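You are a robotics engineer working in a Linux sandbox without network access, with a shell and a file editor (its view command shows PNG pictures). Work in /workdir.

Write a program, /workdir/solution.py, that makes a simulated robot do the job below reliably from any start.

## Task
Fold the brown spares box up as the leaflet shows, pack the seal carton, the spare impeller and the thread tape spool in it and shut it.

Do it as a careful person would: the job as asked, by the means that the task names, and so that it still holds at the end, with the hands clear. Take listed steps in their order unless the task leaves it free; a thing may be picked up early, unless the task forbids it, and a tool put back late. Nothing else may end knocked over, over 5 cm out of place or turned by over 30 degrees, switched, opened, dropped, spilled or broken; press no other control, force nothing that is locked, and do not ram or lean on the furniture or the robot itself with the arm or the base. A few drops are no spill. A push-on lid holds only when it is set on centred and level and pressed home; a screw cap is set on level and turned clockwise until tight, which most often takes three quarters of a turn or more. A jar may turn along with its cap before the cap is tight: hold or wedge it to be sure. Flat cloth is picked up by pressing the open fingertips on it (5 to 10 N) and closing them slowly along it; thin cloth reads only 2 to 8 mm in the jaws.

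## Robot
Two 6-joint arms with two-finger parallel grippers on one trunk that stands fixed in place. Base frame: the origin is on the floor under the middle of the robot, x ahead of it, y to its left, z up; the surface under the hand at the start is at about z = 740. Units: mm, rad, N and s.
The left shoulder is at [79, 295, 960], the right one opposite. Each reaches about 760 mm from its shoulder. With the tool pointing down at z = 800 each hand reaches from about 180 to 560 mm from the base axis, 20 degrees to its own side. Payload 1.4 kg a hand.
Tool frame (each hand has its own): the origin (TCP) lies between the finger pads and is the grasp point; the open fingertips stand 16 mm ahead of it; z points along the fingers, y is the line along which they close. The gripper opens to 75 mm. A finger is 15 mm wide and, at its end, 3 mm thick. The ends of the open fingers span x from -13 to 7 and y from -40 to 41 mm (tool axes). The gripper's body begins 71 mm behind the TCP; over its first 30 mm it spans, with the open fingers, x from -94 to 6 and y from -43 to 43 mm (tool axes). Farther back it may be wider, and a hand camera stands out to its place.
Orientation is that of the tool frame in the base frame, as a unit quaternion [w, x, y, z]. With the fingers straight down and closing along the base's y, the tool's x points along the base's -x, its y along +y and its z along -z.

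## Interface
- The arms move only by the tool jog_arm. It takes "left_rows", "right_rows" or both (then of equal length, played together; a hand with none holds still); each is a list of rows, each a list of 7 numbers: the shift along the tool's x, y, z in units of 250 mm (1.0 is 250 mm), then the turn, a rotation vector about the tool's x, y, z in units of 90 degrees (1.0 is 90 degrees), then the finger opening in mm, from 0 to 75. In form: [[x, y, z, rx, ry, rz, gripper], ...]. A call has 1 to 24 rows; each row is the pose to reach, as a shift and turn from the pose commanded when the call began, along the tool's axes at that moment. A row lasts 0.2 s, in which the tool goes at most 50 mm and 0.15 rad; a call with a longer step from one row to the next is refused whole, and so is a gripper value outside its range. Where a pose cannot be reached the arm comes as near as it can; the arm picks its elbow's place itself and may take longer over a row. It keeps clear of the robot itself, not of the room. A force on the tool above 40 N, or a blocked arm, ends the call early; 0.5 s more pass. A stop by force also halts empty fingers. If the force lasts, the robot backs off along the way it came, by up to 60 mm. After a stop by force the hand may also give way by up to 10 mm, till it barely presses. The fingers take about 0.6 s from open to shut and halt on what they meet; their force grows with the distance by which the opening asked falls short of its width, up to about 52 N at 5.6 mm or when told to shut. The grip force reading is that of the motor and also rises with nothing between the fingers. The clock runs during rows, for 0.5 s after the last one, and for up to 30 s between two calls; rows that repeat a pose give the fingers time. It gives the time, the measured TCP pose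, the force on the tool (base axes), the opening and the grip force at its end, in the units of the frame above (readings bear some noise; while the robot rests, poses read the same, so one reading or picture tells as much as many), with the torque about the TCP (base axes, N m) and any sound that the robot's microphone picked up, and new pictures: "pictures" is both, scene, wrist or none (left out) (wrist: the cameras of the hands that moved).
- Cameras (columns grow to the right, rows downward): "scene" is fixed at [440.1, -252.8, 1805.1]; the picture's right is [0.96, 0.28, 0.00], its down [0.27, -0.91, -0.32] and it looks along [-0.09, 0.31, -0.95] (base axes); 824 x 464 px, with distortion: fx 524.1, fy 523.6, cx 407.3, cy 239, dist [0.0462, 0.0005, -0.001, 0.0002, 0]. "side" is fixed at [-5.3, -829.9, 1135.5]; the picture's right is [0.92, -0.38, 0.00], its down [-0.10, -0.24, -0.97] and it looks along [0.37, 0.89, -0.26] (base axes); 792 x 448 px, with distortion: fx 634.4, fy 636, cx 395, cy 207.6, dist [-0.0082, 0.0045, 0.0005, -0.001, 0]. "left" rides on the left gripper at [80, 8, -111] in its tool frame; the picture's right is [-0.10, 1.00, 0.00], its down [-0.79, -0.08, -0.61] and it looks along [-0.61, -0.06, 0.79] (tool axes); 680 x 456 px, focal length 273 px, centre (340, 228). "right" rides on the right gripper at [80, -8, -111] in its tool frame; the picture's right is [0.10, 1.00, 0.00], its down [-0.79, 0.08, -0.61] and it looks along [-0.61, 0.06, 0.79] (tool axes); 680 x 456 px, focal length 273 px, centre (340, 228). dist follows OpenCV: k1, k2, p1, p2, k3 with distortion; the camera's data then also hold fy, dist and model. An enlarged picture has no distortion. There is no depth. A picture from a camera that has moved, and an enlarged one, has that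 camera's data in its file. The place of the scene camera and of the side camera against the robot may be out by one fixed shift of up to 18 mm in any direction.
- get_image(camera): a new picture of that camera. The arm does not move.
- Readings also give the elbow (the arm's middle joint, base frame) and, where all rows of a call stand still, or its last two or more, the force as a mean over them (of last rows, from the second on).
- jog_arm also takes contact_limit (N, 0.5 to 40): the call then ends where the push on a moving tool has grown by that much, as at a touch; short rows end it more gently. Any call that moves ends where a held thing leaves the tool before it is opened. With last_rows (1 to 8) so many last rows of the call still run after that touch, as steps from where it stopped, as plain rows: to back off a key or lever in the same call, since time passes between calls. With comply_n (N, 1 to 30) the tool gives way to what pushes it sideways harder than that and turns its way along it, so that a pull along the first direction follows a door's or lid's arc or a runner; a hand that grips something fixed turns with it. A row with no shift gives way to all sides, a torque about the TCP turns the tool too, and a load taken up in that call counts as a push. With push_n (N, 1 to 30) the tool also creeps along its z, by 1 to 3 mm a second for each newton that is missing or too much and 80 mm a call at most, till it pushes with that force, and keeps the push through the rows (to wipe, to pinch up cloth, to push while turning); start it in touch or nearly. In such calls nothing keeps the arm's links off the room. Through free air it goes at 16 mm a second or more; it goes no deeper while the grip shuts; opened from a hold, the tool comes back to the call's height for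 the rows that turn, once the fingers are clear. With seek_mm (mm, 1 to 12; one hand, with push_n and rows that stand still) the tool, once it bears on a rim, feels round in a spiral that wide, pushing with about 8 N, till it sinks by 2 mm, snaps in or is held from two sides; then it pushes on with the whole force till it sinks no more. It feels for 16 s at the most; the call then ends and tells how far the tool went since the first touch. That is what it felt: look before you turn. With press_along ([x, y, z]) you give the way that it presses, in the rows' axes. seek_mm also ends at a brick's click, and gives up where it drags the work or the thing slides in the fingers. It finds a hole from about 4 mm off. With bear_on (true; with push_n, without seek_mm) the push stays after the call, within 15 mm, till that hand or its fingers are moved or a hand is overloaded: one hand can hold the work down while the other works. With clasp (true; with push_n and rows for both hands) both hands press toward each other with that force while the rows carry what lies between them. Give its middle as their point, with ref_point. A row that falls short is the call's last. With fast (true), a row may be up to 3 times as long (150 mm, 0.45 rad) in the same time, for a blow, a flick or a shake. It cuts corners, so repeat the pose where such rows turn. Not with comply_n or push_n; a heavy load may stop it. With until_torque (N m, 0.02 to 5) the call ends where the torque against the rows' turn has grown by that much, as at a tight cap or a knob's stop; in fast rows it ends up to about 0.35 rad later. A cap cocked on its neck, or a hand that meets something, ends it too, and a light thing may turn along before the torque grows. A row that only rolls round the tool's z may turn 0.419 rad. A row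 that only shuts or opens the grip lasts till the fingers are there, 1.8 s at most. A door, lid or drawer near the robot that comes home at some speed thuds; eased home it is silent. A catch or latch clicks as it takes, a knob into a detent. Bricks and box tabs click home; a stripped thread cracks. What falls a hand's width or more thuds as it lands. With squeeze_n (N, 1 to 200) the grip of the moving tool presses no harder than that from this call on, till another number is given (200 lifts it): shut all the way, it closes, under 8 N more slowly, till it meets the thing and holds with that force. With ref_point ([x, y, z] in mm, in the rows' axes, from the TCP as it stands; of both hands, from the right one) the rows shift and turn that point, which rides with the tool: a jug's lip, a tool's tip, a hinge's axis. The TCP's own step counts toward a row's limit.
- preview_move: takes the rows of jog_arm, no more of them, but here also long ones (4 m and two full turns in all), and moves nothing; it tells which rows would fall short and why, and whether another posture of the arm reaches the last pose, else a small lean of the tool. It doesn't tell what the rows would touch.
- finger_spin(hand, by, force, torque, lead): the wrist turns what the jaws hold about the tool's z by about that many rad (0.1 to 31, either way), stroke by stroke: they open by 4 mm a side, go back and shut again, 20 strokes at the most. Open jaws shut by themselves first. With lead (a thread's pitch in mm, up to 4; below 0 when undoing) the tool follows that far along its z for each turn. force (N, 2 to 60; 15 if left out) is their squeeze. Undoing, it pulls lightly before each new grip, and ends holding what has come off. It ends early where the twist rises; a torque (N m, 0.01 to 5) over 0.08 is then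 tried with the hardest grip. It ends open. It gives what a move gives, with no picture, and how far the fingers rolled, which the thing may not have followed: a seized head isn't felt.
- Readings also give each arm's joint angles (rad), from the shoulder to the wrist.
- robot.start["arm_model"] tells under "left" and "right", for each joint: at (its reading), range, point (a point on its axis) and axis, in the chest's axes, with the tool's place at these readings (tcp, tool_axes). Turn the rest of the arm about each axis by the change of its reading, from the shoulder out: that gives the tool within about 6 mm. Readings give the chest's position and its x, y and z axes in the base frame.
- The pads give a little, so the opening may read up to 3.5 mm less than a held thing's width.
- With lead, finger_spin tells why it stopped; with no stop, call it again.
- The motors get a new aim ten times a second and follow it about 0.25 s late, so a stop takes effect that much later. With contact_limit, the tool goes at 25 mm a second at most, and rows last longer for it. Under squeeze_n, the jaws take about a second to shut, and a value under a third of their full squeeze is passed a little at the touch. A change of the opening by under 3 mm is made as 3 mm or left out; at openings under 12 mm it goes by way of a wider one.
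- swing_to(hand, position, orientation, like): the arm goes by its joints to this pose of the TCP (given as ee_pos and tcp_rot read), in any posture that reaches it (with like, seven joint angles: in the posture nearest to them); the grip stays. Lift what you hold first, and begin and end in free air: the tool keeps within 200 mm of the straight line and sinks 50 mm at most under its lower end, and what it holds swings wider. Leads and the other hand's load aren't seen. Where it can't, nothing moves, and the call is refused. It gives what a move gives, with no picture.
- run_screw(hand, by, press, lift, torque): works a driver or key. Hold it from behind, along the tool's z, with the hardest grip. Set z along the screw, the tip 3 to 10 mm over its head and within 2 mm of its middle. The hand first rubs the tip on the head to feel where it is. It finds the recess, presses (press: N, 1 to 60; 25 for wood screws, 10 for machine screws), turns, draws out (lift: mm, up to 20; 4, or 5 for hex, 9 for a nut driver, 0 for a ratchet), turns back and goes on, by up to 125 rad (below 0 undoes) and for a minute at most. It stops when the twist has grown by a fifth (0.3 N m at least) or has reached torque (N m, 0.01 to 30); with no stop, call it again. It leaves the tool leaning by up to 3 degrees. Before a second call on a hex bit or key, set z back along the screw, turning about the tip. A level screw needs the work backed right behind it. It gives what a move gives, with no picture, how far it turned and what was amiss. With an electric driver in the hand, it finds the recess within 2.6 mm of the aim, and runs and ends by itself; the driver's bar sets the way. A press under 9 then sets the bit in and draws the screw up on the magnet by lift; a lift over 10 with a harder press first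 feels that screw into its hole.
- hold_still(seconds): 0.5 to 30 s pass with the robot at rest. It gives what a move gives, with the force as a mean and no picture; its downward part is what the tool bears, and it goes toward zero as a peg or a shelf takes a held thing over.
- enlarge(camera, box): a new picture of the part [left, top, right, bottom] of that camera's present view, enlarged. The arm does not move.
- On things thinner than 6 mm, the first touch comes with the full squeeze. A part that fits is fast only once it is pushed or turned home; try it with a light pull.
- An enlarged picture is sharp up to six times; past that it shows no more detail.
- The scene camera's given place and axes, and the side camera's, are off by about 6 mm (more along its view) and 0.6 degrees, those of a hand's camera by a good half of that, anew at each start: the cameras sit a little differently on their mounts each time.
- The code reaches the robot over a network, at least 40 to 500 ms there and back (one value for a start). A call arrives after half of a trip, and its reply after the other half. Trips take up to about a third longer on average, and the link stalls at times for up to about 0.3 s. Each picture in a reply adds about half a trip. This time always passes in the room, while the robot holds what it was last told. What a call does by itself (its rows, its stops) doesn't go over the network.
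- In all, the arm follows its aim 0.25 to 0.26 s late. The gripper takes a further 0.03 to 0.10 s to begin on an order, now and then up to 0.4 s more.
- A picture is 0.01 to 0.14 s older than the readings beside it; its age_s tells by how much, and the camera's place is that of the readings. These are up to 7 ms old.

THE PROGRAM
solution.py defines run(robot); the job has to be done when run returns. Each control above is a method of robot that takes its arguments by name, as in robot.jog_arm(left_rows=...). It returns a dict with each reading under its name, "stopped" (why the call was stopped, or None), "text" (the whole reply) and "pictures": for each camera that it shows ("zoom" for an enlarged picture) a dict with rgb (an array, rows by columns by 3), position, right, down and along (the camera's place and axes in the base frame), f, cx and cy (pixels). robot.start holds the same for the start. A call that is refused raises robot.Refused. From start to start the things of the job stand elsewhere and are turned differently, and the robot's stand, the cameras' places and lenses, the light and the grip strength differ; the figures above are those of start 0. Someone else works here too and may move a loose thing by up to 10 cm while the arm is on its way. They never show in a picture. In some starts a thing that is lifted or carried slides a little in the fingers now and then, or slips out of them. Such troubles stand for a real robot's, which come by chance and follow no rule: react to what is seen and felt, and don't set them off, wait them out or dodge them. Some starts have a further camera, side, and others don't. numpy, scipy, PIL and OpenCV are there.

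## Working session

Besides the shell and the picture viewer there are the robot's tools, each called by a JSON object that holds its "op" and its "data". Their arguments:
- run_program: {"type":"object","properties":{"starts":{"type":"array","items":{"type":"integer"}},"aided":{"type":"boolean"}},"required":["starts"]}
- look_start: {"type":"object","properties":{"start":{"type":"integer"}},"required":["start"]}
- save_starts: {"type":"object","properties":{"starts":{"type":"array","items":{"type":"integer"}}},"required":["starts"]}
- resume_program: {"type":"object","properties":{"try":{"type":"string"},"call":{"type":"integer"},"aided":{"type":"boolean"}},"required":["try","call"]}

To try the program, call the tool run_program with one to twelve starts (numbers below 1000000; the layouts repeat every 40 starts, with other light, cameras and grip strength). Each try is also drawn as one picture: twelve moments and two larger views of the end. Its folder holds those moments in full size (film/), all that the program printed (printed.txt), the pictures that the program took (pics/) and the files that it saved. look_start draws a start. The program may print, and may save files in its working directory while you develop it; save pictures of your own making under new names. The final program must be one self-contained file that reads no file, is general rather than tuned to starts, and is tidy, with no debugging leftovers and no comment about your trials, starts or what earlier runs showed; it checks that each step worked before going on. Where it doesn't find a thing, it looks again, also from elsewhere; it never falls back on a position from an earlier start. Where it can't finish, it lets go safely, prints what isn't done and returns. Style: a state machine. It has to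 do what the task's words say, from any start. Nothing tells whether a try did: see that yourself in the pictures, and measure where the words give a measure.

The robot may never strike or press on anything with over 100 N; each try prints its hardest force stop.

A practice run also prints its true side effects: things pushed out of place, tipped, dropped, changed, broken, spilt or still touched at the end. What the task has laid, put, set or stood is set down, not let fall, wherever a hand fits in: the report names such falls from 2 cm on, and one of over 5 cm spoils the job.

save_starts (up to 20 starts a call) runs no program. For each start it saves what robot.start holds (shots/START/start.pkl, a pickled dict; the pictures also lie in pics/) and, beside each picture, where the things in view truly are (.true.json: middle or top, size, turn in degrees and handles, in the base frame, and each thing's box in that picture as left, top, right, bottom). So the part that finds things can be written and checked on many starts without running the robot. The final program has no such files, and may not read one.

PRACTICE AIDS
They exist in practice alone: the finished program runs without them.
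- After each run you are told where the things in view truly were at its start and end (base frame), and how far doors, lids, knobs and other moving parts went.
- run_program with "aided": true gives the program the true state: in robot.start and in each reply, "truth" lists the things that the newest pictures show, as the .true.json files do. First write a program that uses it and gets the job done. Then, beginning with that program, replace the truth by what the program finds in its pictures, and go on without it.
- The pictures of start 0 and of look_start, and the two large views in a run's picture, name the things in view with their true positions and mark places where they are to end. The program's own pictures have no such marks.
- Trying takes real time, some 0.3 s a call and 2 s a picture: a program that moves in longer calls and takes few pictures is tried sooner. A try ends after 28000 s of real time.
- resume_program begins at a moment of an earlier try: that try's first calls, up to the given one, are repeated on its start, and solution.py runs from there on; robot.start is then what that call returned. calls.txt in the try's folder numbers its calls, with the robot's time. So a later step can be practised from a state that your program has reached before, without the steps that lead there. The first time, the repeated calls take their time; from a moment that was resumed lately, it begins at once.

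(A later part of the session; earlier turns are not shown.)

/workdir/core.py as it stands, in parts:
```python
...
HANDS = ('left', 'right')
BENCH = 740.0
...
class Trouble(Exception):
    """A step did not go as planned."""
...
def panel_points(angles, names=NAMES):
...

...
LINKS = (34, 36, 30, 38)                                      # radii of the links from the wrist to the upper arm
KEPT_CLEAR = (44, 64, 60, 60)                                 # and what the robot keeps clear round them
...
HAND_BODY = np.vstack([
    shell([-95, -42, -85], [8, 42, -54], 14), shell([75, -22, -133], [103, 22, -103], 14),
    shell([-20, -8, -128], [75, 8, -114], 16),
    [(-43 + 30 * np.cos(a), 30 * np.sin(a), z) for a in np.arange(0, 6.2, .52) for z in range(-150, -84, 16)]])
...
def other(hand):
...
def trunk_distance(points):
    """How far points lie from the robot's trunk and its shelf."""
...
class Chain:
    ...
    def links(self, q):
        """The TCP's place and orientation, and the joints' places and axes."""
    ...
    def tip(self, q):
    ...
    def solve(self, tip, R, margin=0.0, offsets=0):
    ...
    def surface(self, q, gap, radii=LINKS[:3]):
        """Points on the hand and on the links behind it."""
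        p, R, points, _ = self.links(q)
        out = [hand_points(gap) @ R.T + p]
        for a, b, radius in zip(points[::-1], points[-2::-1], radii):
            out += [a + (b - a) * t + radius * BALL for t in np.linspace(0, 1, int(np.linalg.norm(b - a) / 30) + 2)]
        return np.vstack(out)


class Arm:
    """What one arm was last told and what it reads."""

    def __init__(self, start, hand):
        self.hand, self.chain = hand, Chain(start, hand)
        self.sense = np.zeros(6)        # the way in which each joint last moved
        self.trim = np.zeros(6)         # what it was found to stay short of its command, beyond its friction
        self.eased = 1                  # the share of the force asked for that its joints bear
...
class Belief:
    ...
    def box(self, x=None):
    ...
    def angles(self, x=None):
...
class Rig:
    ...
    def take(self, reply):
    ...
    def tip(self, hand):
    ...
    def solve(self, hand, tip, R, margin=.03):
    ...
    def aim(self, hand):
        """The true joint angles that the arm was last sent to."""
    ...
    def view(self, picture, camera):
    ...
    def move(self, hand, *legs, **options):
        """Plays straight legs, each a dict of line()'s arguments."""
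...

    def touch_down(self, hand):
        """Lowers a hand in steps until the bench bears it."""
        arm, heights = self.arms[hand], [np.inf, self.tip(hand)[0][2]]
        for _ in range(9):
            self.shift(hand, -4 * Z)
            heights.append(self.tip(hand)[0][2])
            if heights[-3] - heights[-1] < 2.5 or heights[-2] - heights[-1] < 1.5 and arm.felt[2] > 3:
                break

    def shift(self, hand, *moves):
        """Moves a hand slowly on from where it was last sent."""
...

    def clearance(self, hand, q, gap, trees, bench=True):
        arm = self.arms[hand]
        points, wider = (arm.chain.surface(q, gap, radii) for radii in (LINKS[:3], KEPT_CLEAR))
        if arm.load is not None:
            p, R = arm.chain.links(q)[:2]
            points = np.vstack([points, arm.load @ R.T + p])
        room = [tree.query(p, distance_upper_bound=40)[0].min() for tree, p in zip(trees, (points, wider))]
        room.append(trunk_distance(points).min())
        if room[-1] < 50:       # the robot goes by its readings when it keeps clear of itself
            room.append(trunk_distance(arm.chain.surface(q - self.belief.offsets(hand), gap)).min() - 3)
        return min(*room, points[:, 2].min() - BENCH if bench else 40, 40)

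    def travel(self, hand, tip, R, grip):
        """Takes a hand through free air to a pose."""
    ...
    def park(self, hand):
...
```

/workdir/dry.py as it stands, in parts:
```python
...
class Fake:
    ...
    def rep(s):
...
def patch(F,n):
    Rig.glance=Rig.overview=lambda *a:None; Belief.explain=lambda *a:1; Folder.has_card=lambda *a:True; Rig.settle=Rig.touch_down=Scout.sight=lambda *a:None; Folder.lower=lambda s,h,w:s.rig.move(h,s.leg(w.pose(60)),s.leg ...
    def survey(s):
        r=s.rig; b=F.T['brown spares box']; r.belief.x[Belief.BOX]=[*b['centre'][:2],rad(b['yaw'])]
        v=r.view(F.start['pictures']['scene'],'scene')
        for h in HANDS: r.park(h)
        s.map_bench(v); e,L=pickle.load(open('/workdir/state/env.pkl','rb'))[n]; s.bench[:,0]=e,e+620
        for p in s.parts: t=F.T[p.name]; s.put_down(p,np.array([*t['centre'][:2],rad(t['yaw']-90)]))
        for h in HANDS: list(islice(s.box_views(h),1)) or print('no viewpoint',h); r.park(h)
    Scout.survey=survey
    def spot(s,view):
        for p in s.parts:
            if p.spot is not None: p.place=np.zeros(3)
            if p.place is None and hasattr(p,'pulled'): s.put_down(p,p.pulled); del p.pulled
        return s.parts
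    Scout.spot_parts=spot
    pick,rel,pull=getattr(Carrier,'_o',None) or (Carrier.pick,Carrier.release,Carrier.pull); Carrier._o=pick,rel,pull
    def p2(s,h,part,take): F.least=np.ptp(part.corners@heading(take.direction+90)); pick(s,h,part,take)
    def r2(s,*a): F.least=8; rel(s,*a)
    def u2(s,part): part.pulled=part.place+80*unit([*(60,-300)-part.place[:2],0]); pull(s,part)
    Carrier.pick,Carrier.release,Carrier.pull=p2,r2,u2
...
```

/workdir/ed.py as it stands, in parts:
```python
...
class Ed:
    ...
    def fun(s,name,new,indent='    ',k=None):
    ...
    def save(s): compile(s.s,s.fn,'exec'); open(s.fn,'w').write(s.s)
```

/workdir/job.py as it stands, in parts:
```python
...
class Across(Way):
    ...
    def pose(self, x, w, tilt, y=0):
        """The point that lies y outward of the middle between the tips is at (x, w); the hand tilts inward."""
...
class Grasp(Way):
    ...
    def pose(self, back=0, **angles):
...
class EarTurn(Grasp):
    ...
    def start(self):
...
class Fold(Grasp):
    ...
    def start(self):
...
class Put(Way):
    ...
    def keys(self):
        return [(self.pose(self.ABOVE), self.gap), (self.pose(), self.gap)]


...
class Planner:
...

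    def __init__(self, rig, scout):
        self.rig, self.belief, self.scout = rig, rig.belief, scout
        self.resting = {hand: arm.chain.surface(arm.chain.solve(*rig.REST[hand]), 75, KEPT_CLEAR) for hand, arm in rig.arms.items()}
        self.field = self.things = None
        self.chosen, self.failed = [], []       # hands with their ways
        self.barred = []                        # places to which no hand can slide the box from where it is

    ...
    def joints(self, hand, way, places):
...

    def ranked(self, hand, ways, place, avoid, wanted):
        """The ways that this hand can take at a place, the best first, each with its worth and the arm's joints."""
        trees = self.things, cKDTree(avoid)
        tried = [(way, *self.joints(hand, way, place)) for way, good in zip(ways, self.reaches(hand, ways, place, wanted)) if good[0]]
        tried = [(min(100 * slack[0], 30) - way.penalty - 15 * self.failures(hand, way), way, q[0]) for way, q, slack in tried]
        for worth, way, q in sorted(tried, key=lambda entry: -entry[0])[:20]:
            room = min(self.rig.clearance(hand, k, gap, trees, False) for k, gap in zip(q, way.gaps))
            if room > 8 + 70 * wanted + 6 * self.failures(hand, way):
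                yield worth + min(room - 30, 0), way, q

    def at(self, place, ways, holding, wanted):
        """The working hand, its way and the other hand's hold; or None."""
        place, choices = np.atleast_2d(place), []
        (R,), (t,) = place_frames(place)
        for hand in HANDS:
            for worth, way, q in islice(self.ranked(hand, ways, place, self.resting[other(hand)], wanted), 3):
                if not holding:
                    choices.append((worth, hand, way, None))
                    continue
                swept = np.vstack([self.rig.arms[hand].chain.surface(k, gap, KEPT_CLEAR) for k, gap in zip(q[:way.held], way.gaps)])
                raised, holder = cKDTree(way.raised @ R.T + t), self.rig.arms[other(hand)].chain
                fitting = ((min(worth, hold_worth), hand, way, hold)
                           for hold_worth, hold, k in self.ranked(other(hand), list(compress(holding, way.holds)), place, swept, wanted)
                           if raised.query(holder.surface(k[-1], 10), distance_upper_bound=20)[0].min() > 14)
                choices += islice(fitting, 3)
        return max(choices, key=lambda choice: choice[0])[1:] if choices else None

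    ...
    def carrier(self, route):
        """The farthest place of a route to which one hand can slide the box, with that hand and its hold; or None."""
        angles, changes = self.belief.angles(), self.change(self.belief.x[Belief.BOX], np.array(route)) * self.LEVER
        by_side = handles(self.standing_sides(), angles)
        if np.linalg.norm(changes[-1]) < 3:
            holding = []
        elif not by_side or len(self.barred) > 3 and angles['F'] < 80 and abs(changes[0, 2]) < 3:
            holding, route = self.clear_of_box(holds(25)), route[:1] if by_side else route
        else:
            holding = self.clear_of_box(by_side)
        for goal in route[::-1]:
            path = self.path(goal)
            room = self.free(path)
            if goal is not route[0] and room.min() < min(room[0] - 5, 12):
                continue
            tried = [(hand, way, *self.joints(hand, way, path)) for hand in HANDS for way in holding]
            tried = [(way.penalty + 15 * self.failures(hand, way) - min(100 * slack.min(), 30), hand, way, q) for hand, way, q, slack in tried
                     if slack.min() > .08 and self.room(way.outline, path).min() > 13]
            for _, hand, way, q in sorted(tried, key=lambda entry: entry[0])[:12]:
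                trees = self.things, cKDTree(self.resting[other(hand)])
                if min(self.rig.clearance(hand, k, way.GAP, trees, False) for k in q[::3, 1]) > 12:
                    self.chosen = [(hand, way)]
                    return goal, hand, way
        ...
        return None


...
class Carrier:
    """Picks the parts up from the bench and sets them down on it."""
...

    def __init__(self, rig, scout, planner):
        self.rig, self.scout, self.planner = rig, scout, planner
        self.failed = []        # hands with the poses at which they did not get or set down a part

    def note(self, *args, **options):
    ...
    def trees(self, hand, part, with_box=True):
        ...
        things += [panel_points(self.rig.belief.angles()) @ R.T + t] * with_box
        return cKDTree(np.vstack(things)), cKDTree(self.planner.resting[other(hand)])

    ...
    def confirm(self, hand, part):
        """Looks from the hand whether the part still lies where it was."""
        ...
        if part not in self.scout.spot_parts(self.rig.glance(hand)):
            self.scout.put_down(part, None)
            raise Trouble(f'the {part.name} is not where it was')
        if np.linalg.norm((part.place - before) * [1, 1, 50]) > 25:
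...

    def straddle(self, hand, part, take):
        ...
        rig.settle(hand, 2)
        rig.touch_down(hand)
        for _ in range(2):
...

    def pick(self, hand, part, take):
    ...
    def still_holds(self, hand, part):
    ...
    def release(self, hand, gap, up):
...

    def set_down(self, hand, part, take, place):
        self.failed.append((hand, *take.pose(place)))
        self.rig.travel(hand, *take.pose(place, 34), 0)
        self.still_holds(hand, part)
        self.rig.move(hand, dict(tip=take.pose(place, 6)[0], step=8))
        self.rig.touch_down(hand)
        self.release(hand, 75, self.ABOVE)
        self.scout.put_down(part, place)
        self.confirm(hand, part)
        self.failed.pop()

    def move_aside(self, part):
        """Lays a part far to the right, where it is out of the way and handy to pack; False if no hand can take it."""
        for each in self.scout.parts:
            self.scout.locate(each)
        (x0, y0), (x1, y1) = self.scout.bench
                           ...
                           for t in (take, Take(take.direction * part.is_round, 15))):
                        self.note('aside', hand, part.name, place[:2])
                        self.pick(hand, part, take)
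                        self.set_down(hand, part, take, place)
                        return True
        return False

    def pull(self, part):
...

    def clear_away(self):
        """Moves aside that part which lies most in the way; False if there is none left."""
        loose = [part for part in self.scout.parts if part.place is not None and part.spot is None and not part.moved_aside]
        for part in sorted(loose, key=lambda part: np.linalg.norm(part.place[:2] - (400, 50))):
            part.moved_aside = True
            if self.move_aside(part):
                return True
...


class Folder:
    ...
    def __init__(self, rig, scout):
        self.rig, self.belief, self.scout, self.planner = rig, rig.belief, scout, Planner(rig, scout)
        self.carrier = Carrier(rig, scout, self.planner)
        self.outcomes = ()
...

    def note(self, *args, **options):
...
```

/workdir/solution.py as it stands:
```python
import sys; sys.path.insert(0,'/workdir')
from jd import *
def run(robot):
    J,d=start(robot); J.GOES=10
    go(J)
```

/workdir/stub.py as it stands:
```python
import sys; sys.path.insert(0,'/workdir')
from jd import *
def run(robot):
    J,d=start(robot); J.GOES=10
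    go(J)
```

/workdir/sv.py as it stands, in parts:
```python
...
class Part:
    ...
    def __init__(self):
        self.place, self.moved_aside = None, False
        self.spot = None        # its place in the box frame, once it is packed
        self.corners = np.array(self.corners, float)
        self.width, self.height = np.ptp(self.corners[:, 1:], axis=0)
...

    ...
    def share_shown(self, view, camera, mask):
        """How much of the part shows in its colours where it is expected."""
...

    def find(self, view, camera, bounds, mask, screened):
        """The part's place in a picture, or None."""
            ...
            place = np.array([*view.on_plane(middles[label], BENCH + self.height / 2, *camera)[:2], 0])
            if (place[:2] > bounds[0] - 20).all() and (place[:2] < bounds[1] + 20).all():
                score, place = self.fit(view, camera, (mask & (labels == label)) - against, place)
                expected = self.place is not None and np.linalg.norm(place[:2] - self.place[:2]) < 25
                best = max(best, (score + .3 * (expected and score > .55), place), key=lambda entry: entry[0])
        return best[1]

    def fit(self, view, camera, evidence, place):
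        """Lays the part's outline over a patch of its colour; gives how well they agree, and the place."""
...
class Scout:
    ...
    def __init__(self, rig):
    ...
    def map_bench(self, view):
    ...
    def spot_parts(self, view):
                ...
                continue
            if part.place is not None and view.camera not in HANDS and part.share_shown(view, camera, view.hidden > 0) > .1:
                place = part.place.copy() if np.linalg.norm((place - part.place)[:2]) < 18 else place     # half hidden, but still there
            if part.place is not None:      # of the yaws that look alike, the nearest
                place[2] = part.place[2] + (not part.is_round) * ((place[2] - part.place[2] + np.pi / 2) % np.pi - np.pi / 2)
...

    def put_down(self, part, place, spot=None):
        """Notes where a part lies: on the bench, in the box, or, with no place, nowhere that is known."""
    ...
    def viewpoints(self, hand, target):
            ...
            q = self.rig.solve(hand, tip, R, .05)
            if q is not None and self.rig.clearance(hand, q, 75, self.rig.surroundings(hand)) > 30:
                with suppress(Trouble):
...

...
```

View /workdir/m.png

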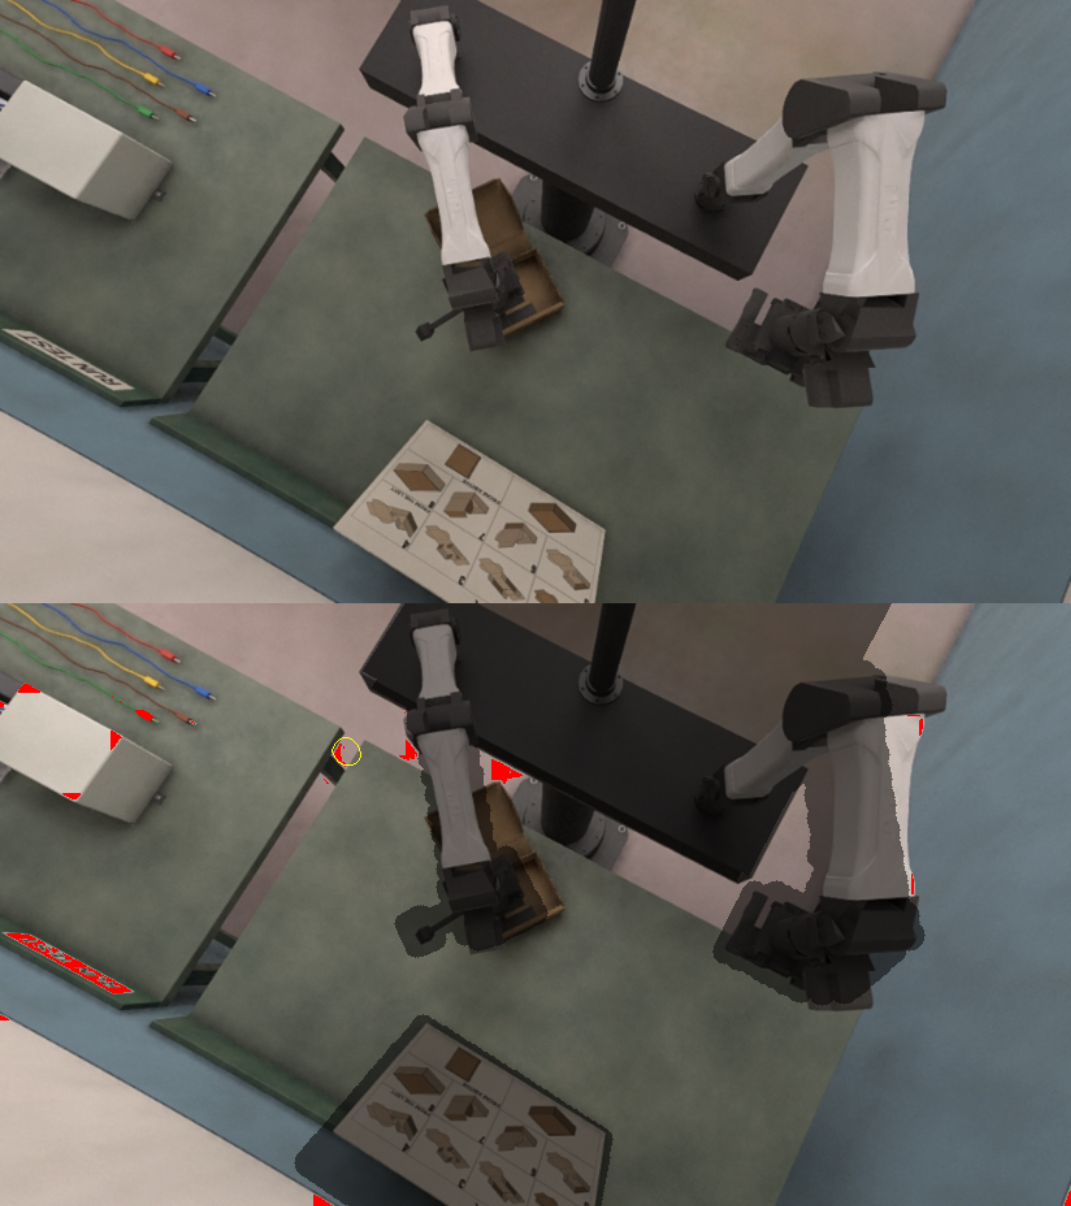

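```bash
cd /workdir && cat > e28.py <<'E'
from ed import Ed
e=Ed('sv.py')
e.rep('''        self.place, self.moved_aside = None, False
        self.spot = None        # its place in the box frame, once it is packed
''','''        self.place = None
        self.spot = None        # its place in the box frame, once it is packed
        self.aside = None       # where it was laid out of the way
        self.missed = []        # places at which a hand looked for it in vain
''')
e.rep('''    def find(self, view, camera, bounds, mask, screened):''','''    def lies_near(self, place, distance):
        return self.place is not None and place is not None and np.linalg.norm(place[:2] - self.place[:2]) < distance

    def may_lie_at(self, place, view, bounds):
        """Whether a patch of the part's colour at this place deserves belief; the floor may look the same."""
        misleading = view.camera not in HANDS and any(np.linalg.norm(place[:2] - missed[:2]) < 25 for missed in self.missed)
        on_bench = (place[:2] > bounds[0] + (-20, 10)).all() and (place[:2] < bounds[1] + 20).all()
        return on_bench and not misleading and (self.place is None or self.lies_near(place, 150))

    def find(self, view, camera, bounds, mask, screened):''')
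e.rep('''            if (place[:2] > bounds[0] - 20).all() and (place[:2] < bounds[1] + 20).all():
                score, place = self.fit(view, camera, (mask & (labels == label)) - against, place)
                expected = self.place is not None and np.linalg.norm(place[:2] - self.place[:2]) < 25
                best = max(best, (score + .3 * (expected and score > .55), place), key=lambda entry: entry[0])''','''            if self.may_lie_at(place, view, bounds):
                score, place = self.fit(view, camera, (mask & (labels == label)) - against, place)
                best = max(best, (score + .3 * (score > .55 and self.lies_near(place, 25)), place), key=lambda entry: entry[0])''')
e.rep('''            if part.place is not None and view.camera not in HANDS and part.share_shown(view, camera, view.hidden > 0) > .1:
                place = part.place.copy() if np.linalg.norm((place - part.place)[:2]) < 18 else place     # half hidden, but still there
''','''            if part.lies_near(place, 18) and view.camera not in HANDS and part.share_shown(view, camera, view.hidden > 0) > .1:
                place = part.place.copy()       # half hidden, but still there
''')
e.save()

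e=Ed('core.py')
e.rep('''        return np.vstack(out)


class Arm:''','''        return np.vstack(out)

    def room_to_upper_arm(self, q):
        """How far the hand stays from its own arm's foot and upper link."""
        p, R, points, _ = self.links(q)
        spine = np.vstack([points[0], np.linspace(points[1], points[2], 14)])
        return np.linalg.norm((HAND_BODY @ R.T + p)[:, None] - spine, axis=2).min() - LINKS[3]


class Arm:''')
e.fun('touch_down','''    def touch_down(self, hand):
        """Lowers a hand in steps until the bench bears it; False if there is nothing to bear it."""
        arm, heights = self.arms[hand], [np.inf, self.tip(hand)[0][2]]
        for _ in range(9):
            self.shift(hand, -4 * Z)
            heights.append(self.tip(hand)[0][2])
            if heights[-3] - heights[-1] < 2.5 or heights[-2] - heights[-1] < 1.5 and arm.felt[2] > 3:
                return True
        return heights[-1] > BENCH - 20
''')
e.fun('surroundings','''    def arm_trees(self, hand, joints, gaps):
        """Trees of an arm in some postures: as it truly stands, and as the robot takes it to stand when it keeps clear of itself."""
        chain, offsets = self.arms[hand].chain, self.belief.offsets(hand)
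        return tuple(cKDTree(np.vstack([chain.surface(q - off, gap, radii) for q, gap in zip(joints, gaps)]))
                     for off, radii in ((0, LINKS), (offsets, KEPT_CLEAR)))

    def parked_trees(self, hand):
        return self.arm_trees(hand, [self.arms[hand].chain.solve(*self.REST[hand])], [75])

    def surroundings(self, hand):
        """Trees of all that a hand has to keep clear of: the things, and the other arm."""
        (R, t), second = self.belief.box(), other(hand)
        return (cKDTree(np.vstack([panel_points(self.belief.angles()) @ R.T + t, *self.obstacles.values()])),
                *self.arm_trees(second, [self.aim(second)], [self.arms[second].gap]))
''')
e.fun('clearance','''    def clearance(self, hand, q, gap, trees, bench=True):
        arm, read = self.arms[hand], q - self.belief.offsets(hand)
        points, wider = arm.chain.surface(q, gap), arm.chain.surface(read, gap, KEPT_CLEAR)
        if arm.load is not None:
            p, R = arm.chain.links(q)[:2]
            points = np.vstack([points, arm.load @ R.T + p])
        room = [tree.query(p, distance_upper_bound=40)[0].min() for tree, p in zip(trees, (points, points, wider))]
        room += [arm.chain.room_to_upper_arm(read), trunk_distance(points).min()]
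        if room[-1] < 50:
            room.append(trunk_distance(arm.chain.surface(read, gap)).min() - 3)
        return min(*room, points[:, 2].min() - BENCH if bench else 40, 40)
''')
e.save()

e=Ed('job.py')
e.rep('''        self.resting = {hand: arm.chain.surface(arm.chain.solve(*rig.REST[hand]), 75, KEPT_CLEAR) for hand, arm in rig.arms.items()}
''','')
e.rep('''    def ranked(self, hand, ways, place, avoid, wanted):
        """The ways that this hand can take at a place, the best first, each with its worth and the arm's joints."""
        trees = self.things, cKDTree(avoid)
''','''    def ranked(self, hand, ways, place, other_arm, wanted):
        """The ways that this hand can take at a place, the best first, each with its worth and the arm's joints."""
        trees = self.things, *other_arm
''')
e.rep("place, self.resting[other(hand)], wanted), 3):","place, self.rig.parked_trees(other(hand)), wanted), 3):")
e.rep('''                swept = np.vstack([self.rig.arms[hand].chain.surface(k, gap, KEPT_CLEAR) for k, gap in zip(q[:way.held], way.gaps)])
''','''                swept = self.rig.arm_trees(hand, q[:way.held], way.gaps)
''')
e.rep("trees = self.things, cKDTree(self.resting[other(hand)])","trees = self.things, *self.rig.parked_trees(other(hand))")
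e.rep("return cKDTree(np.vstack(things)), cKDTree(self.planner.resting[other(hand)])","return cKDTree(np.vstack(things)), *self.rig.parked_trees(other(hand))")
e.rep('''    def __init__(self, rig, scout, planner):
        self.rig, self.scout, self.planner = rig, scout, planner
        self.failed = []        # hands with the poses at which they did not get or set down a part
''','''    def __init__(self, rig, scout):
        self.rig, self.scout = rig, scout
        self.failed = []        # hands with the poses at which they did not get or set down a part
        self.goes = Counter()   # how often each part was to be laid aside
''')
e.rep("Carrier(rig, scout, self.planner)","Carrier(rig, scout)")
e.rep('''        return [(self.pose(self.ABOVE), self.gap), (self.pose(), self.gap)]''','''        return [(self.pose(up, spot), self.gap) for spot in (self.spot, self.final) for up in (self.ABOVE, 0)]''')
e.rep('''            self.scout.put_down(part, None)
            raise Trouble(f'the {part.name} is not where it was')''','''            part.missed.append(before)
            self.scout.put_down(part, None)
            raise Trouble(f'the {part.name} is not where it was')''')
e.fun('set_down','''    def set_down(self, hand, part, take, place):
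        """False, with the part still in the hand, if there is no bench to be felt."""
        self.failed.append((hand, *take.pose(place)))
        self.rig.travel(hand, *take.pose(place, 34), 0)
        self.still_holds(hand, part)
        self.rig.move(hand, dict(tip=take.pose(place, 6)[0], step=8))
        if not self.rig.touch_down(hand):
            self.rig.move(hand, dict(tip=take.pose(place, 34)[0], step=8))
            return False
        self.release(hand, 75, self.ABOVE)
        self.scout.put_down(part, place)
        self.confirm(hand, part)
        self.failed.pop()
        return True
''')
e.rep('''                        self.note('aside', hand, part.name, place[:2])
                        self.pick(hand, part, take)
                        self.set_down(hand, part, take, place)
                        return True
        return False
''','''                        self.carry(hand, part, take, place)
                        return True
        return False

    def carry(self, hand, part, take, place):
        self.note('aside', hand, part.name, place[:2])
        self.goes[part] += 1
        origin = part.place
        self.pick(hand, part, take)
        if self.set_down(hand, part, take, place):
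            part.aside = place
        else:
            self.scout.bench[0, 1] = max(self.scout.bench[0, 1], place[1] + 20)
            self.set_down(hand, part, take, origin)
''')
e.fun('clear_away','''    def clear_away(self):
        """Moves aside that part which lies most in the way; False if there is none left."""
        loose = [part for part in self.scout.parts if part.place is not None and part.spot is None]
        loose = [part for part in loose if not part.lies_near(part.aside, 40) and self.goes[part] < 4]
        return any(map(self.move_aside, sorted(loose, key=lambda part: np.linalg.norm(part.place[:2] - (400, 50)))))
''')
e.save()
E
python e28.py && grep -n "resting\|moved_aside\|self.planner" job.py | sed -n 1,12p; cat ed.py; sed -i 's/Rig.settle=Rig.touch_down=Scout.sight=lambda \*a:None/Rig.settle=Scout.sight=lambda *a:None; Rig.touch_down=lambda *a:True/; s/Rig.glance=Rig.overview=lambda \*a:None/Rig.overview=lambda *a:None; Rig.glance=lambda r,h:r.view(F.start["pictures"][h],h) if r.robot.n==0 else None/' dry.py; grep -n "def survey" -A6 dry.py
```

```text
835:        self.rig, self.belief, self.scout, self.planner = rig, rig.belief, scout, Planner(rig, scout)
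871:        if np.linalg.norm(self.planner.change(before, self.belief.x[Belief.BOX]) * Planner.LEVER) > 22:
883:        planner, self.outcomes = self.planner, ()
927:        rows, path = [], self.planner.path(goal)
1056:        angles, tops = self.belief.angles(), [Swing.FULL] + [Swing.PART] * (not self.planner.standing_sides())
1094:            self.planner.note_failure()
1306:        elif self.planner.distance_from(around, self.belief.x[None, Belief.BOX])[0] > 14:
1355:        path[4:7, 3] = np.clip(path[3, 3] - 1.3 * too_high - 2 * self.planner.failures(hand, way), 22, path[3, 3])
import re
class Ed:
    def __init__(s,fn): s.fn=fn; s.s=open(fn).read()
    def rep(s,a,b,n=1):
        assert s.s.count(a)==n,(s.s.count(a),a); s.s=s.s.replace(a,b)
    def fun(s,name,new,indent='    ',k=None):
        ms=list(re.finditer(rf'^{indent}def {name}\(.*?(?=^{indent}def |^\S|\Z)',s.s,re.S|re.M))
        assert len(ms)==1 or k is not None,(name,len(ms)); m=ms[k or 0]
        old=m.group(0); s.s=s.s[:m.start()]+(new.strip('\n')+old[len(old.rstrip('\n')):] if new else '')+s.s[m.end():]
    def save(s): compile(s.s,s.fn,'exec'); open(s.fn,'w').write(s.s)
28:    def survey(s):
29-        r=s.rig; b=F.T['brown spares box']; r.belief.x[Belief.BOX]=[*b['centre'][:2],rad(b['yaw'])]
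30-        v=r.view(F.start['pictures']['scene'],'scene')
31-        for h in HANDS: r.park(h)
32-        s.map_bench(v); e,L=pickle.load(open('/workdir/state/env.pkl','rb'))[n]; s.bench[:,0]=e,e+620
33-        for p in s.parts: t=F.T[p.name]; s.put_down(p,np.array([*t['centre'][:2],rad(t['yaw']-90)]))
34-        for h in HANDS: list(islice(s.box_views(h),1)) or print('no viewpoint',h); r.park(h)
```

```bash
cd /workdir && python - <<'E'
from ed import Ed
e=Ed('dry.py')
e.rep('Rig.overview=lambda *a:None; Rig.glance=lambda r,h:r.view(F.start["pictures"][h],h) if r.robot.n==0 else None','Rig.glance=Rig.overview=lambda *a:None')
e.rep('''        for h in HANDS: r.park(h)
        s.map_bench(v);''','''        g=r.view(F.start['pictures']['right'],'right'); r.glance=lambda h:g
        for h in HANDS: r.park(h)
        s.map_bench(v); del r.glance;''')
e.save()
E
time python dry.py $(seq 0 39) > dry_out.txt 2>&1; cut -c1-420 dry_out.txt
```

```text
Still running in the background as job /tmp/bash_jobs.1000/ad1c2e0ccd30 (pid 20787).
```

```bash
cd /workdir; cut -c1-400 dry_out.txt
```

```text
0 >S(320,280,149) L.l-12 >(320,500,159) L.l12 >(360,140,129) >(380,120,109) >(380,100,79) R.l12 >(380,160,49) RB.l0 >(400,200,29) LB.l0 I.l12 LF.r-12 >(280,140,359) RF.r0 >(380,160,49) >(380,160,119) >(340,200,149) F.l10 >(500,80,39) wall.r-1 LW.l46 >(460,80,59) RW.l46 >(460,80,29) flap.l32 impe.l0 cart.r15 >(440,60,29) spoo.r24 >(380,20,349) shut.l25 [] 381c 35s
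1 >S(440,180,3) L.l-12 >(380,180,43) R.l12 >(420,180,53) L.l12 RB.l0 >(420,180,23) LB.l0 I.l12 LF.r-12 >(340,100,353) RF.r0 >(380,60,23) F.r10 >(440,20,353) wall.l-1 >(520,20,33) LW.l46 >(500,0,53) RW.l46 flap.r46 impe.r24 cart.r15 >(480,0,53) spoo.r24 >(400,0,343) shut.l25 [] 354c 31s
2 L.l12 >(400,80,55) L.l0 R.l12 >(400,100,35) RB.l0 >(440,120,15) LB.l0 >(420,140,15) I.l12 LF.r-12 >(340,80,5) RF.r0 >(420,160,115) >(380,180,155) F.l10 >(500,220,165) wall.l1 >(500,140,155) RW.r46 >(480,120,135) LW.r46 flap.l32 >(460,80,135) impe.r15 >(460,120,125) cart.l24 >(420,60,125) spoo.r24 >(380,0,195) shut.r25 [] 380c 35s
3 >S(320,320,158) L.l-12 >(340,320,138) L.l12 >(400,320,118) R.l12 >(380,280,38) RB.l0 >(400,300,18) LB.l0 I.l12 >(360,220,28) LF.r-12 >(300,140,358) RF.r0 >(360,360,198) F.l0 >(480,400,188) wall.l1 >(420,200,128) LW.r46 >(440,180,88) RW.l46 >(500,180,78) flap.r46 impe.l0 >(500,200,78) cart.l15 >(400,80,78) spoo.r24 >(400,220,28) shut.l25 [] 373c 36s
4 >S(500,100,18) L.l25 >(460,100,58) L.l12 >(440,100,58) R.l12 >(420,100,38) RB.l0 >(420,160,18) LB.l0 I.l12 LF.r-12 >(460,180,118) RF.l0 >(400,260,168) F.l10 >(500,240,168) wall.l1 >(440,160,138) LW.r46 >(500,100,148) RW.r46 flap.l32 >(440,100,118) impe.r15 >(420,100,108) cart.r24 >(420,60,108) spoo.r24 >(440,40,168) >(400,20,198) shut.r25 [] 380c 36s
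5 >S(440,260,330) L.l12 >(380,280,300) R.l12 >(400,300,300) L.l12 >(420,280,310) LB.l0 >(400,260,320) RB.l0 >(420,260,320) I.l12 >(400,200,20) LF.r-12 >(340,120,350) RF.r0 >(340,20,0) F.r10 >(420,0,350) wall.l-1 >(500,20,30) LW.l46 >(460,20,50) RW.l46 >(500,20,50) flap.r46 impe.r24 cart.r15 >(480,0,50) spoo.r24 >(480,20,340) shut.l25 [] 377c 33s
6 R.l12 >(400,300,119) R.l12 L.l12 >(400,260,39) RB.l0 LB.l0 I.l12 >(400,180,39) LF.r-12 >(340,120,349) RF.r0 >(420,200,129) >(360,240,159) F.l10 >(500,260,159) wall.l1 >(480,140,159) RW.r46 >(440,140,139) LW.r46 flap.l32 >(420,120,139) impe.r15 >(420,60,119) cart.r15 >(420,80,99) spoo.l0 >(380,220,29) shut.l25 [] 362c 34s
7 >S(460,140,359) L.l35 >(460,100,49) L.l12 >(440,100,59) R.l12 >(440,120,39) RB.l0 >(440,120,19) LB.l0 >(440,140,9) I.l12 >(440,140,19) LF.r-12 >(420,60,339) RF.r0 >(440,180,149) >(420,180,159) F.l10 >(480,180,159) wall.l1 >(480,140,159) RW.r46 >(440,140,139) LW.r46 flap.l32 >(420,120,139) impe.r15 >(460,180,139) cart.l24 >(420,40,149) spoo.r0 >(400,20,199) shut.r25 [] 385c 33s
8 R.l-12 >(280,400,338) >(340,520,288) R.l12 ASIDE ASIDE ASIDE >(280,360,348) >(360,0,38) >(420,-120,98) L.r12 >(400,-60,18) RB.l0 >(340,100,8) LB.l0 I.l12 LF.r12 >(320,80,8) RF.r0 >(320,80,18) F.r10 >(480,-120,38) wall.r-1 >(460,-140,48) RW.l46 >(440,-120,108) LW.r46 >(500,-120,108) flap.l46 impe.r0 >(500,-100,108) cart.r24 spoo.r0 >(420,-200,158) shut.r25 [] 410c 40s
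9 L.r25 >(400,-20,310) R.r12 >(380,100,260) L.l12 >(420,120,220) RB.r-12 >(400,60,160) LB.r0 I.l12 RF.l0 LF.l12 F.l10 >(460,100,150) wall.l1 RW.r46 >(460,100,130) LW.r46 flap.l16 >(440,100,130) impe.r15 >(440,60,110) cart.r15 ASIDE spoo.r24 >(440,60,170) >(420,20,200) shut.r25 [] 363c 27s
10 R.l12 >(400,60,65) L.l12 >(400,80,35) RB.l0 >(400,120,15) LB.l0 I.l12 LF.r0 >(360,80,355) RF.r0 >(340,40,5) F.r10 >(400,-40,345) wall.l-1 >(500,-40,25) LW.l46 >(460,-60,45) RW.l46 flap.r32 impe.r0 cart.r15 spoo.r24 >(380,0,345) shut.l25 [] 331c 27s
11 >S(280,240,359) R.l-12 >(340,200,29) R.l12 >(380,200,59) L.l0 RB.l0 >(400,220,29) LB.l0 I.l12 >(400,200,29) LF.r-12 >(280,140,359) RF.r0 >(300,440,259) >(320,400,219) >(360,360,199) F.l0 >(500,460,49) wall.l-1 >(480,240,49) LW.l46 >(460,200,69) RW.l46 >(500,180,79) flap.r46 impe.l24 cart.l0 spoo.l24 >(420,240,29) shut.l25 [] 373c 31s
12 >S(460,220,204) R.l12 >(400,220,234) L.l12 >(420,220,234) R.l12 >(420,160,224) RB.r-12 >(400,220,294) >(420,220,304) LB.l0 >(440,220,314) I.l12 >(360,220,24) LF.r-12 >(440,180,114) RF.l0 >(380,280,154) >(360,280,164) F.l10 >(420,320,164) >(500,300,174) wall.l1 >(420,200,134) LW.r46 >(440,200,84) RW.l46 >(520,200,84) flap.r46 >(440,120,74) impe.r24 cart.r15 spoo.l0 >(480,220,14) shut.l25 [] 386c
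13 L.l12 >(360,60,33) R.l12 >(400,80,53) L.l0 >(400,80,33) RB.l0 >(400,120,13) LB.l0 I.l12 LF.r0 >(360,80,353) RF.r0 >(320,40,3) F.r10 >(380,-40,343) wall.l-1 >(420,-40,43) RW.l46 >(480,-20,43) LW.l46 flap.r46 impe.r0 cart.r15 spoo.r24 >(400,0,343) shut.l25 [] 345c 31s
14 >S(460,300,338) L.l-12 >(400,360,308) R.l12 >(400,320,298) L.l12 >(420,320,318) LB.l0 >(420,300,328) RB.l0 I.l12 >(420,180,18) LF.r-12 >(340,100,358) RF.r0 >(340,20,358) F.r10 >(420,20,338) wall.l-1 >(500,40,28) LW.l46 >(500,40,58) RW.l46 flap.r46 impe.r24 ASIDE cart.r15 >(440,40,68) spoo.r24 >(400,220,28) shut.l25 [] 374c 32s
15 L.l0 >(380,40,44) R.l12 >(400,60,64) L.l12 >(400,120,44) RB.l0 >(400,100,14) LB.l0 I.l12 LF.r0 >(380,60,354) RF.r0 >(380,60,24) F.r10 >(440,20,354) wall.l-1 >(500,-20,24) LW.l46 >(500,-20,54) RW.l46 flap.r32 impe.r15 cart.r15 spoo.r24 >(380,0,344) shut.l25 [] 344c 30s
16 >S(420,160,351) L.l-12 >(380,160,41) R.l12 >(420,160,51) L.l12 RB.l0 >(420,160,21) LB.l0 I.l12 LF.r-12 >(340,120,351) RF.r0 >(400,260,211) F.l0 >(400,240,231) wall.r1 >(420,180,141) LW.r46 >(520,120,151) RW.r46 flap.l46 ASIDE >(460,80,151) impe.r15 >(440,140,131) cart.l24 >(400,80,131) spoo.r24 >(360,-20,191) shut.r25 [] 385c 33s
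17 >S(480,160,6) L.l35 >(460,180,56) L.l12 >(460,180,66) R.l12 >(420,200,26) RB.l0 LB.l0 I.l12 >(420,180,26) LF.r-12 >(460,180,116) RF.l0 >(420,240,166) F.l10 >(500,300,176) wall.l1 >(500,140,156) RW.r46 >(460,140,136) LW.r46 flap.l16 impe.l24 >(440,80,106) cart.r24 PULLED ASIDE >(420,60,106) spoo.r24 >(440,40,176) >(440,40,206) shut.r25 [] 387c 33s
18 >S(460,400,356) L.l-12 >(400,460,316) R.l12 >(440,360,36) >(440,300,66) L.l12 >(480,220,26) RB.l0 LB.l12 >(460,240,26) I.l12 >(460,320,136) RF.l0 >(440,360,156) LF.l0 >(400,360,186) F.l10 >(480,380,186) wall.l1 >(440,200,126) LW.r46 >(440,180,86) RW.l46 >(500,180,76) flap.r46 >(420,160,26) >(400,140,26) impe.r24 cart.l0 >(420,60,26) spoo.r24 >(400,0,346) shut.l25 [] 390c 32s
19 >S(440,160,2) L.l-12 >(380,160,42) R.l12 >(420,160,52) L.l12 RB.l0 >(420,160,22) LB.l0 I.l12 LF.r-12 >(340,120,352) RF.r0 >(400,180,212) F.l0 wall.r1 >(420,180,142) LW.r46 >(520,120,152) RW.r46 flap.l46 ASIDE >(460,80,152) impe.r15 >(380,80,142) cart.r0 spoo.r24 >(380,-20,192) shut.r25 [] 374c 31s
20 >S(440,260,330) L.l12 >(380,280,300) R.l12 >(400,300,300) L.l12 >(420,280,310) LB.l0 >(400,260,320) RB.l0 >(420,260,320) I.l12 >(400,200,20) LF.r-12 >(340,120,350) RF.r0 >(380,60,20) F.r10 >(420,0,350) wall.l-1 >(400,-40,40) RW.l46 >(480,40,50) LW.l46 >(500,60,60) flap.r46 impe.r24 cart.r15 >(460,20,60) spoo.r24 >(460,0,340) shut.l25 [] 374c 32s
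21 >S(400,200,343) L.l-12 >(320,120,23) R.l12 >(400,80,53) L.l0 >(380,120,43) RB.l0 >(380,180,23) LB.l0 I.l12 LF.r-12 >(320,140,353) RF.r0 >(340,100,33) F.r10 >(500,40,33) wall.r-1 LW.l46 >(460,40,53) RW.l46 >(480,20,63) flap.r32 impe.l0 cart.r15 >(460,20,63) spoo.l24 >(460,180,13) shut.l25 [] 363c 32s
22 R.l12 >(360,120,43) >(380,160,63) L.l0 >(380,180,53) RB.l0 >(400,220,33) LB.l0 I.l12 >(380,200,33) LF.r-12 >(300,120,3) RF.r0 >(320,80,23) F.r10 >(380,-40,343) wall.l-1 >(420,-40,43) RW.l46 >(440,-20,93) LW.r46 >(440,60,133) flap.l32 impe.r15 ASIDE >(420,40,133) cart.r0 spoo.r0 >(380,-20,193) shut.r25 [] 368c 31s
23 >S(440,280,334) L.l12 >(380,300,304) R.l12 >(400,300,294) L.l12 >(420,300,314) LB.l0 >(420,280,324) RB.l0 I.l12 >(400,200,24) LF.r-12 >(340,100,354) RF.r0 >(380,160,314) >(380,300,204) F.l0 >(420,280,234) wall.r1 >(500,140,154) RW.r46 >(480,120,134) LW.r46 flap.l16 ASIDE >(440,100,134) impe.r15 >(420,40,134) cart.r15 >(420,60,94) spoo.l15 >(400,200,24) shut.l25 [] 398c 39s
24 >S(420,240,204) R.l0 >(380,200,224) L.l12 >(320,200,264) R.l0 >(380,200,224) RB.r-12 >(300,220,274) >(340,260,324) LB.l12 >(400,260,344) I.l12 >(400,200,24) LF.r-12 >(400,320,134) RF.l-12 >(400,340,184) F.l10 >(500,300,174) wall.l1 >(420,200,134) LW.r46 >(440,200,84) RW.l46 >(520,200,84) flap.r46 impe.l0 cart.l0 >(400,80,84) spoo.r24 >(420,240,14) shut.l12 [] 383c 37s
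25 >S(300,280,337) R.l-12 >(340,380,327) R.l12 >(420,440,307) L.l12 >(380,400,327) LB.l-12 >(380,400,347) RB.l0 I.l12 >(360,220,27) LF.r-12 >(360,460,47) >(420,520,87) >(420,400,147) RF.l0 >(380,340,177) F.l10 >(520,500,57) wall.l-1 >(440,320,77) >(440,240,77) RW.l46 >(420,160,117) LW.r46 >(420,180,147) flap.l32 >(420,200,147) impe.l0 >(420,220,147) cart.l24 >(420,140,187) spoo.r24 >(400,100,217) 
26 L.l12 >(380,40,42) R.l12 >(400,60,52) L.l0 >(440,100,42) RB.l0 >(440,140,22) LB.l0 >(420,160,22) I.l12 LF.r-12 >(340,120,352) RF.r0 >(380,80,22) >(380,60,22) F.r10 >(440,0,352) wall.l-1 >(520,0,32) LW.l46 >(500,-20,52) RW.l46 flap.r32 impe.r15 cart.r15 spoo.r24 >(480,20,342) shut.l25 [] 350c 31s
27 >S(320,340,341) R.l-12 >(340,360,321) R.l12 >(420,400,311) L.l12 >(400,360,321) LB.l-12 >(400,360,341) RB.l0 I.l12 >(300,540,251) >(300,460,191) LF.l0 >(340,460,181) RF.l0 >(320,380,181) F.l10 >(500,480,51) wall.l-1 >(440,200,71) RW.l46 >(440,260,101) >(420,200,131) LW.r46 flap.l16 impe.l0 >(440,280,131) cart.l24 spoo.l0 >(420,320,41) shut.l25 [] 371c 32s
28 >S(480,40,191) R.l25 >(400,20,221) >(400,0,231) L.l12 >(440,220,141) >(440,280,111) R.l12 >(440,300,21) LB.l0 RB.l0 I.l12 >(420,180,21) LF.r-12 >(400,80,341) RF.r0 >(400,20,11) F.r10 >(440,0,351) wall.l-1 >(520,0,31) LW.l46 >(500,-20,51) RW.l46 flap.r32 >(460,-20,51) L.r0 PULLED ASIDE impe.r0 cart.r15 ASIDE spoo.r24 >(460,0,341) shut.l25 [] 393c 32s
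29 ASIDE >S(480,200,188) R.l35 >(400,200,228) L.l12 >(420,140,248) R.l12 >(460,120,218) RB.r-12 >(380,120,278) >(400,160,328) LB.l12 >(440,160,338) I.l12 >(440,160,18) LF.r-12 >(460,200,118) RF.l0 >(400,260,168) F.l10 >(500,240,168) wall.l1 >(440,160,138) LW.r46 >(500,100,148) RW.r46 flap.l32 >(500,160,128) impe.l0 >(440,100,98) cart.r24 >(420,60,98) spoo.r24 >(440,60,168) >(400,20,198) shut.r25 [
30 R.l25 >(440,240,244) L.l12 >(440,260,264) R.l0 >(500,260,314) LB.l0 >(440,260,344) RB.l0 >(460,260,344) I.l12 >(540,120,14) >(540,40,14) LF.r-12 >(540,280,134) RF.l12 >(560,300,164) >(500,280,184) F.l10 >(520,280,174) wall.l1 >(520,120,154) RW.r46 >(480,120,134) LW.r46 flap.l16 >(500,100,54) >(480,80,54) impe.r24 >(500,80,54) cart.l0 PULLED ASIDE >(480,0,54) spoo.r24 >(460,220,14) shut.l25 [] 4
31 L.l25 >(500,120,64) L.l12 >(500,120,74) R.l12 >(500,80,34) RB.l0 >(500,80,14) LB.l0 >(460,120,354) I.l12 >(460,120,14) LF.r-12 >(520,120,114) RF.l12 >(500,200,174) F.l10 >(500,200,164) wall.l1 >(500,120,154) RW.r46 >(480,120,134) LW.r46 flap.l16 >(480,60,104) impe.r15 >(480,60,94) cart.r24 PULLED ASIDE >(460,20,94) spoo.r24 >(480,220,14) shut.l25 [] 388c 33s
32 >S(340,140,207) L.l12 ASIDE >(280,80,247) >(280,20,307) >(320,60,327) R.r12 RB.l0 LB.l12 >(340,80,357) I.l12 RF.r0 >(320,60,7) LF.r12 F.r10 >(480,0,37) wall.r-1 LW.l46 >(460,-20,47) RW.l46 >(460,-60,47) flap.r32 impe.r0 cart.r15 spoo.r24 >(440,-20,337) shut.l25 [] 353c 27s
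33 >S(420,40,12) L.l12 >(380,40,42) R.l12 >(400,60,52) L.l0 >(440,100,42) RB.l0 >(480,140,22) LB.l0 >(440,180,22) I.l12 >(420,180,22) LF.r-12 >(360,100,352) RF.r0 >(340,80,22) F.r10 >(440,0,352) wall.l-1 >(520,0,32) LW.l46 >(500,-20,52) RW.l46 flap.r32 impe.l15 cart.r15 spoo.r24 >(480,20,342) shut.l25 [] 360c 31s
34 >S(440,180,193) R.l12 >(380,180,223) L.l12 >(380,160,243) R.l0 >(400,160,223) RB.r-12 >(340,100,273) >(380,100,323) LB.l12 >(400,100,333) I.l12 >(380,80,343) RF.r0 >(380,80,13) LF.r0 >(380,60,23) F.r10 >(440,20,353) wall.l-1 >(500,-60,23) LW.l46 >(500,-60,53) RW.l46 flap.r16 impe.r24 cart.r15 spoo.r24 >(400,0,343) shut.l25 [] 369c 32s
35 L.l12 >(480,280,69) L.l12 >(480,280,79) R.l12 >(420,280,29) RB.l0 LB.l12 I.l12 >(400,200,29) LF.r-12 >(420,200,119) RF.l0 >(360,300,169) F.l10 >(520,340,169) wall.l1 >(480,140,159) RW.r46 >(440,140,139) LW.r46 flap.l32 ASIDE >(400,140,139) impe.r15 >(380,200,139) cart.l24 ASIDE >(380,120,169) spoo.r24 >(400,60,209) shut.r25 [] 390c 33s
36 >S(520,160,36) L.l25 >(480,160,56) L.l12 >(480,160,76) R.l12 >(500,180,26) RB.l0 LB.l0 >(460,200,16) I.l12 >(440,160,16) LF.r-12 >(500,180,96) >(500,180,126) RF.l12 >(500,240,166) >(480,240,176) F.l10 ['While rolling the front wall over the ears: the top of the front wall does not bend.'] 207c 20s
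37 L.l12 >(440,60,47) L.l12 >(440,60,57) R.l12 >(460,60,37) RB.l0 >(500,100,17) LB.l0 >(460,120,357) I.l12 >(460,80,7) LF.r0 >(400,60,347) RF.r0 >(360,40,7) F.r10 >(400,-20,347) wall.l-1 >(500,-20,27) LW.l46 >(460,-20,47) RW.l46 >(500,-20,47) flap.r32 impe.r24 cart.r24 spoo.r24 >(440,-20,337) shut.l25 [] 368c 32s
38 >S(420,280,173) R.l-12 >(400,320,123) L.l12 R.l12 >(400,240,43) RB.l0 >(400,240,33) LB.l0 I.l12 >(380,200,33) LF.r-12 >(340,100,353) RF.r0 >(380,60,23) F.r10 >(440,20,353) wall.l-1 >(520,20,33) LW.l46 >(500,0,53) RW.l46 flap.r46 impe.r24 cart.r15 ASIDE >(480,0,53) spoo.r24 >(400,0,343) shut.l25 [] 366c 33s
39 >S(460,200,8) L.l-12 >(460,200,58) L.l12 >(440,180,58) R.l12 >(420,160,38) RB.l0 >(440,160,18) LB.l0 I.l12 LF.r-12 >(460,180,118) RF.l0 >(420,240,168) F.l10 >(520,260,158) wall.l1 >(440,180,128) LW.r46 >(500,140,148) RW.r46 flap.l32 >(440,100,128) impe.r15 >(440,120,118) cart.l24 ASIDE >(440,40,118) spoo.r24 >(400,20,198) shut.r25 [] 388c 36s
```

```bash
cd /workdir && cp stub.py solution.py
```

```text
(no output)
```

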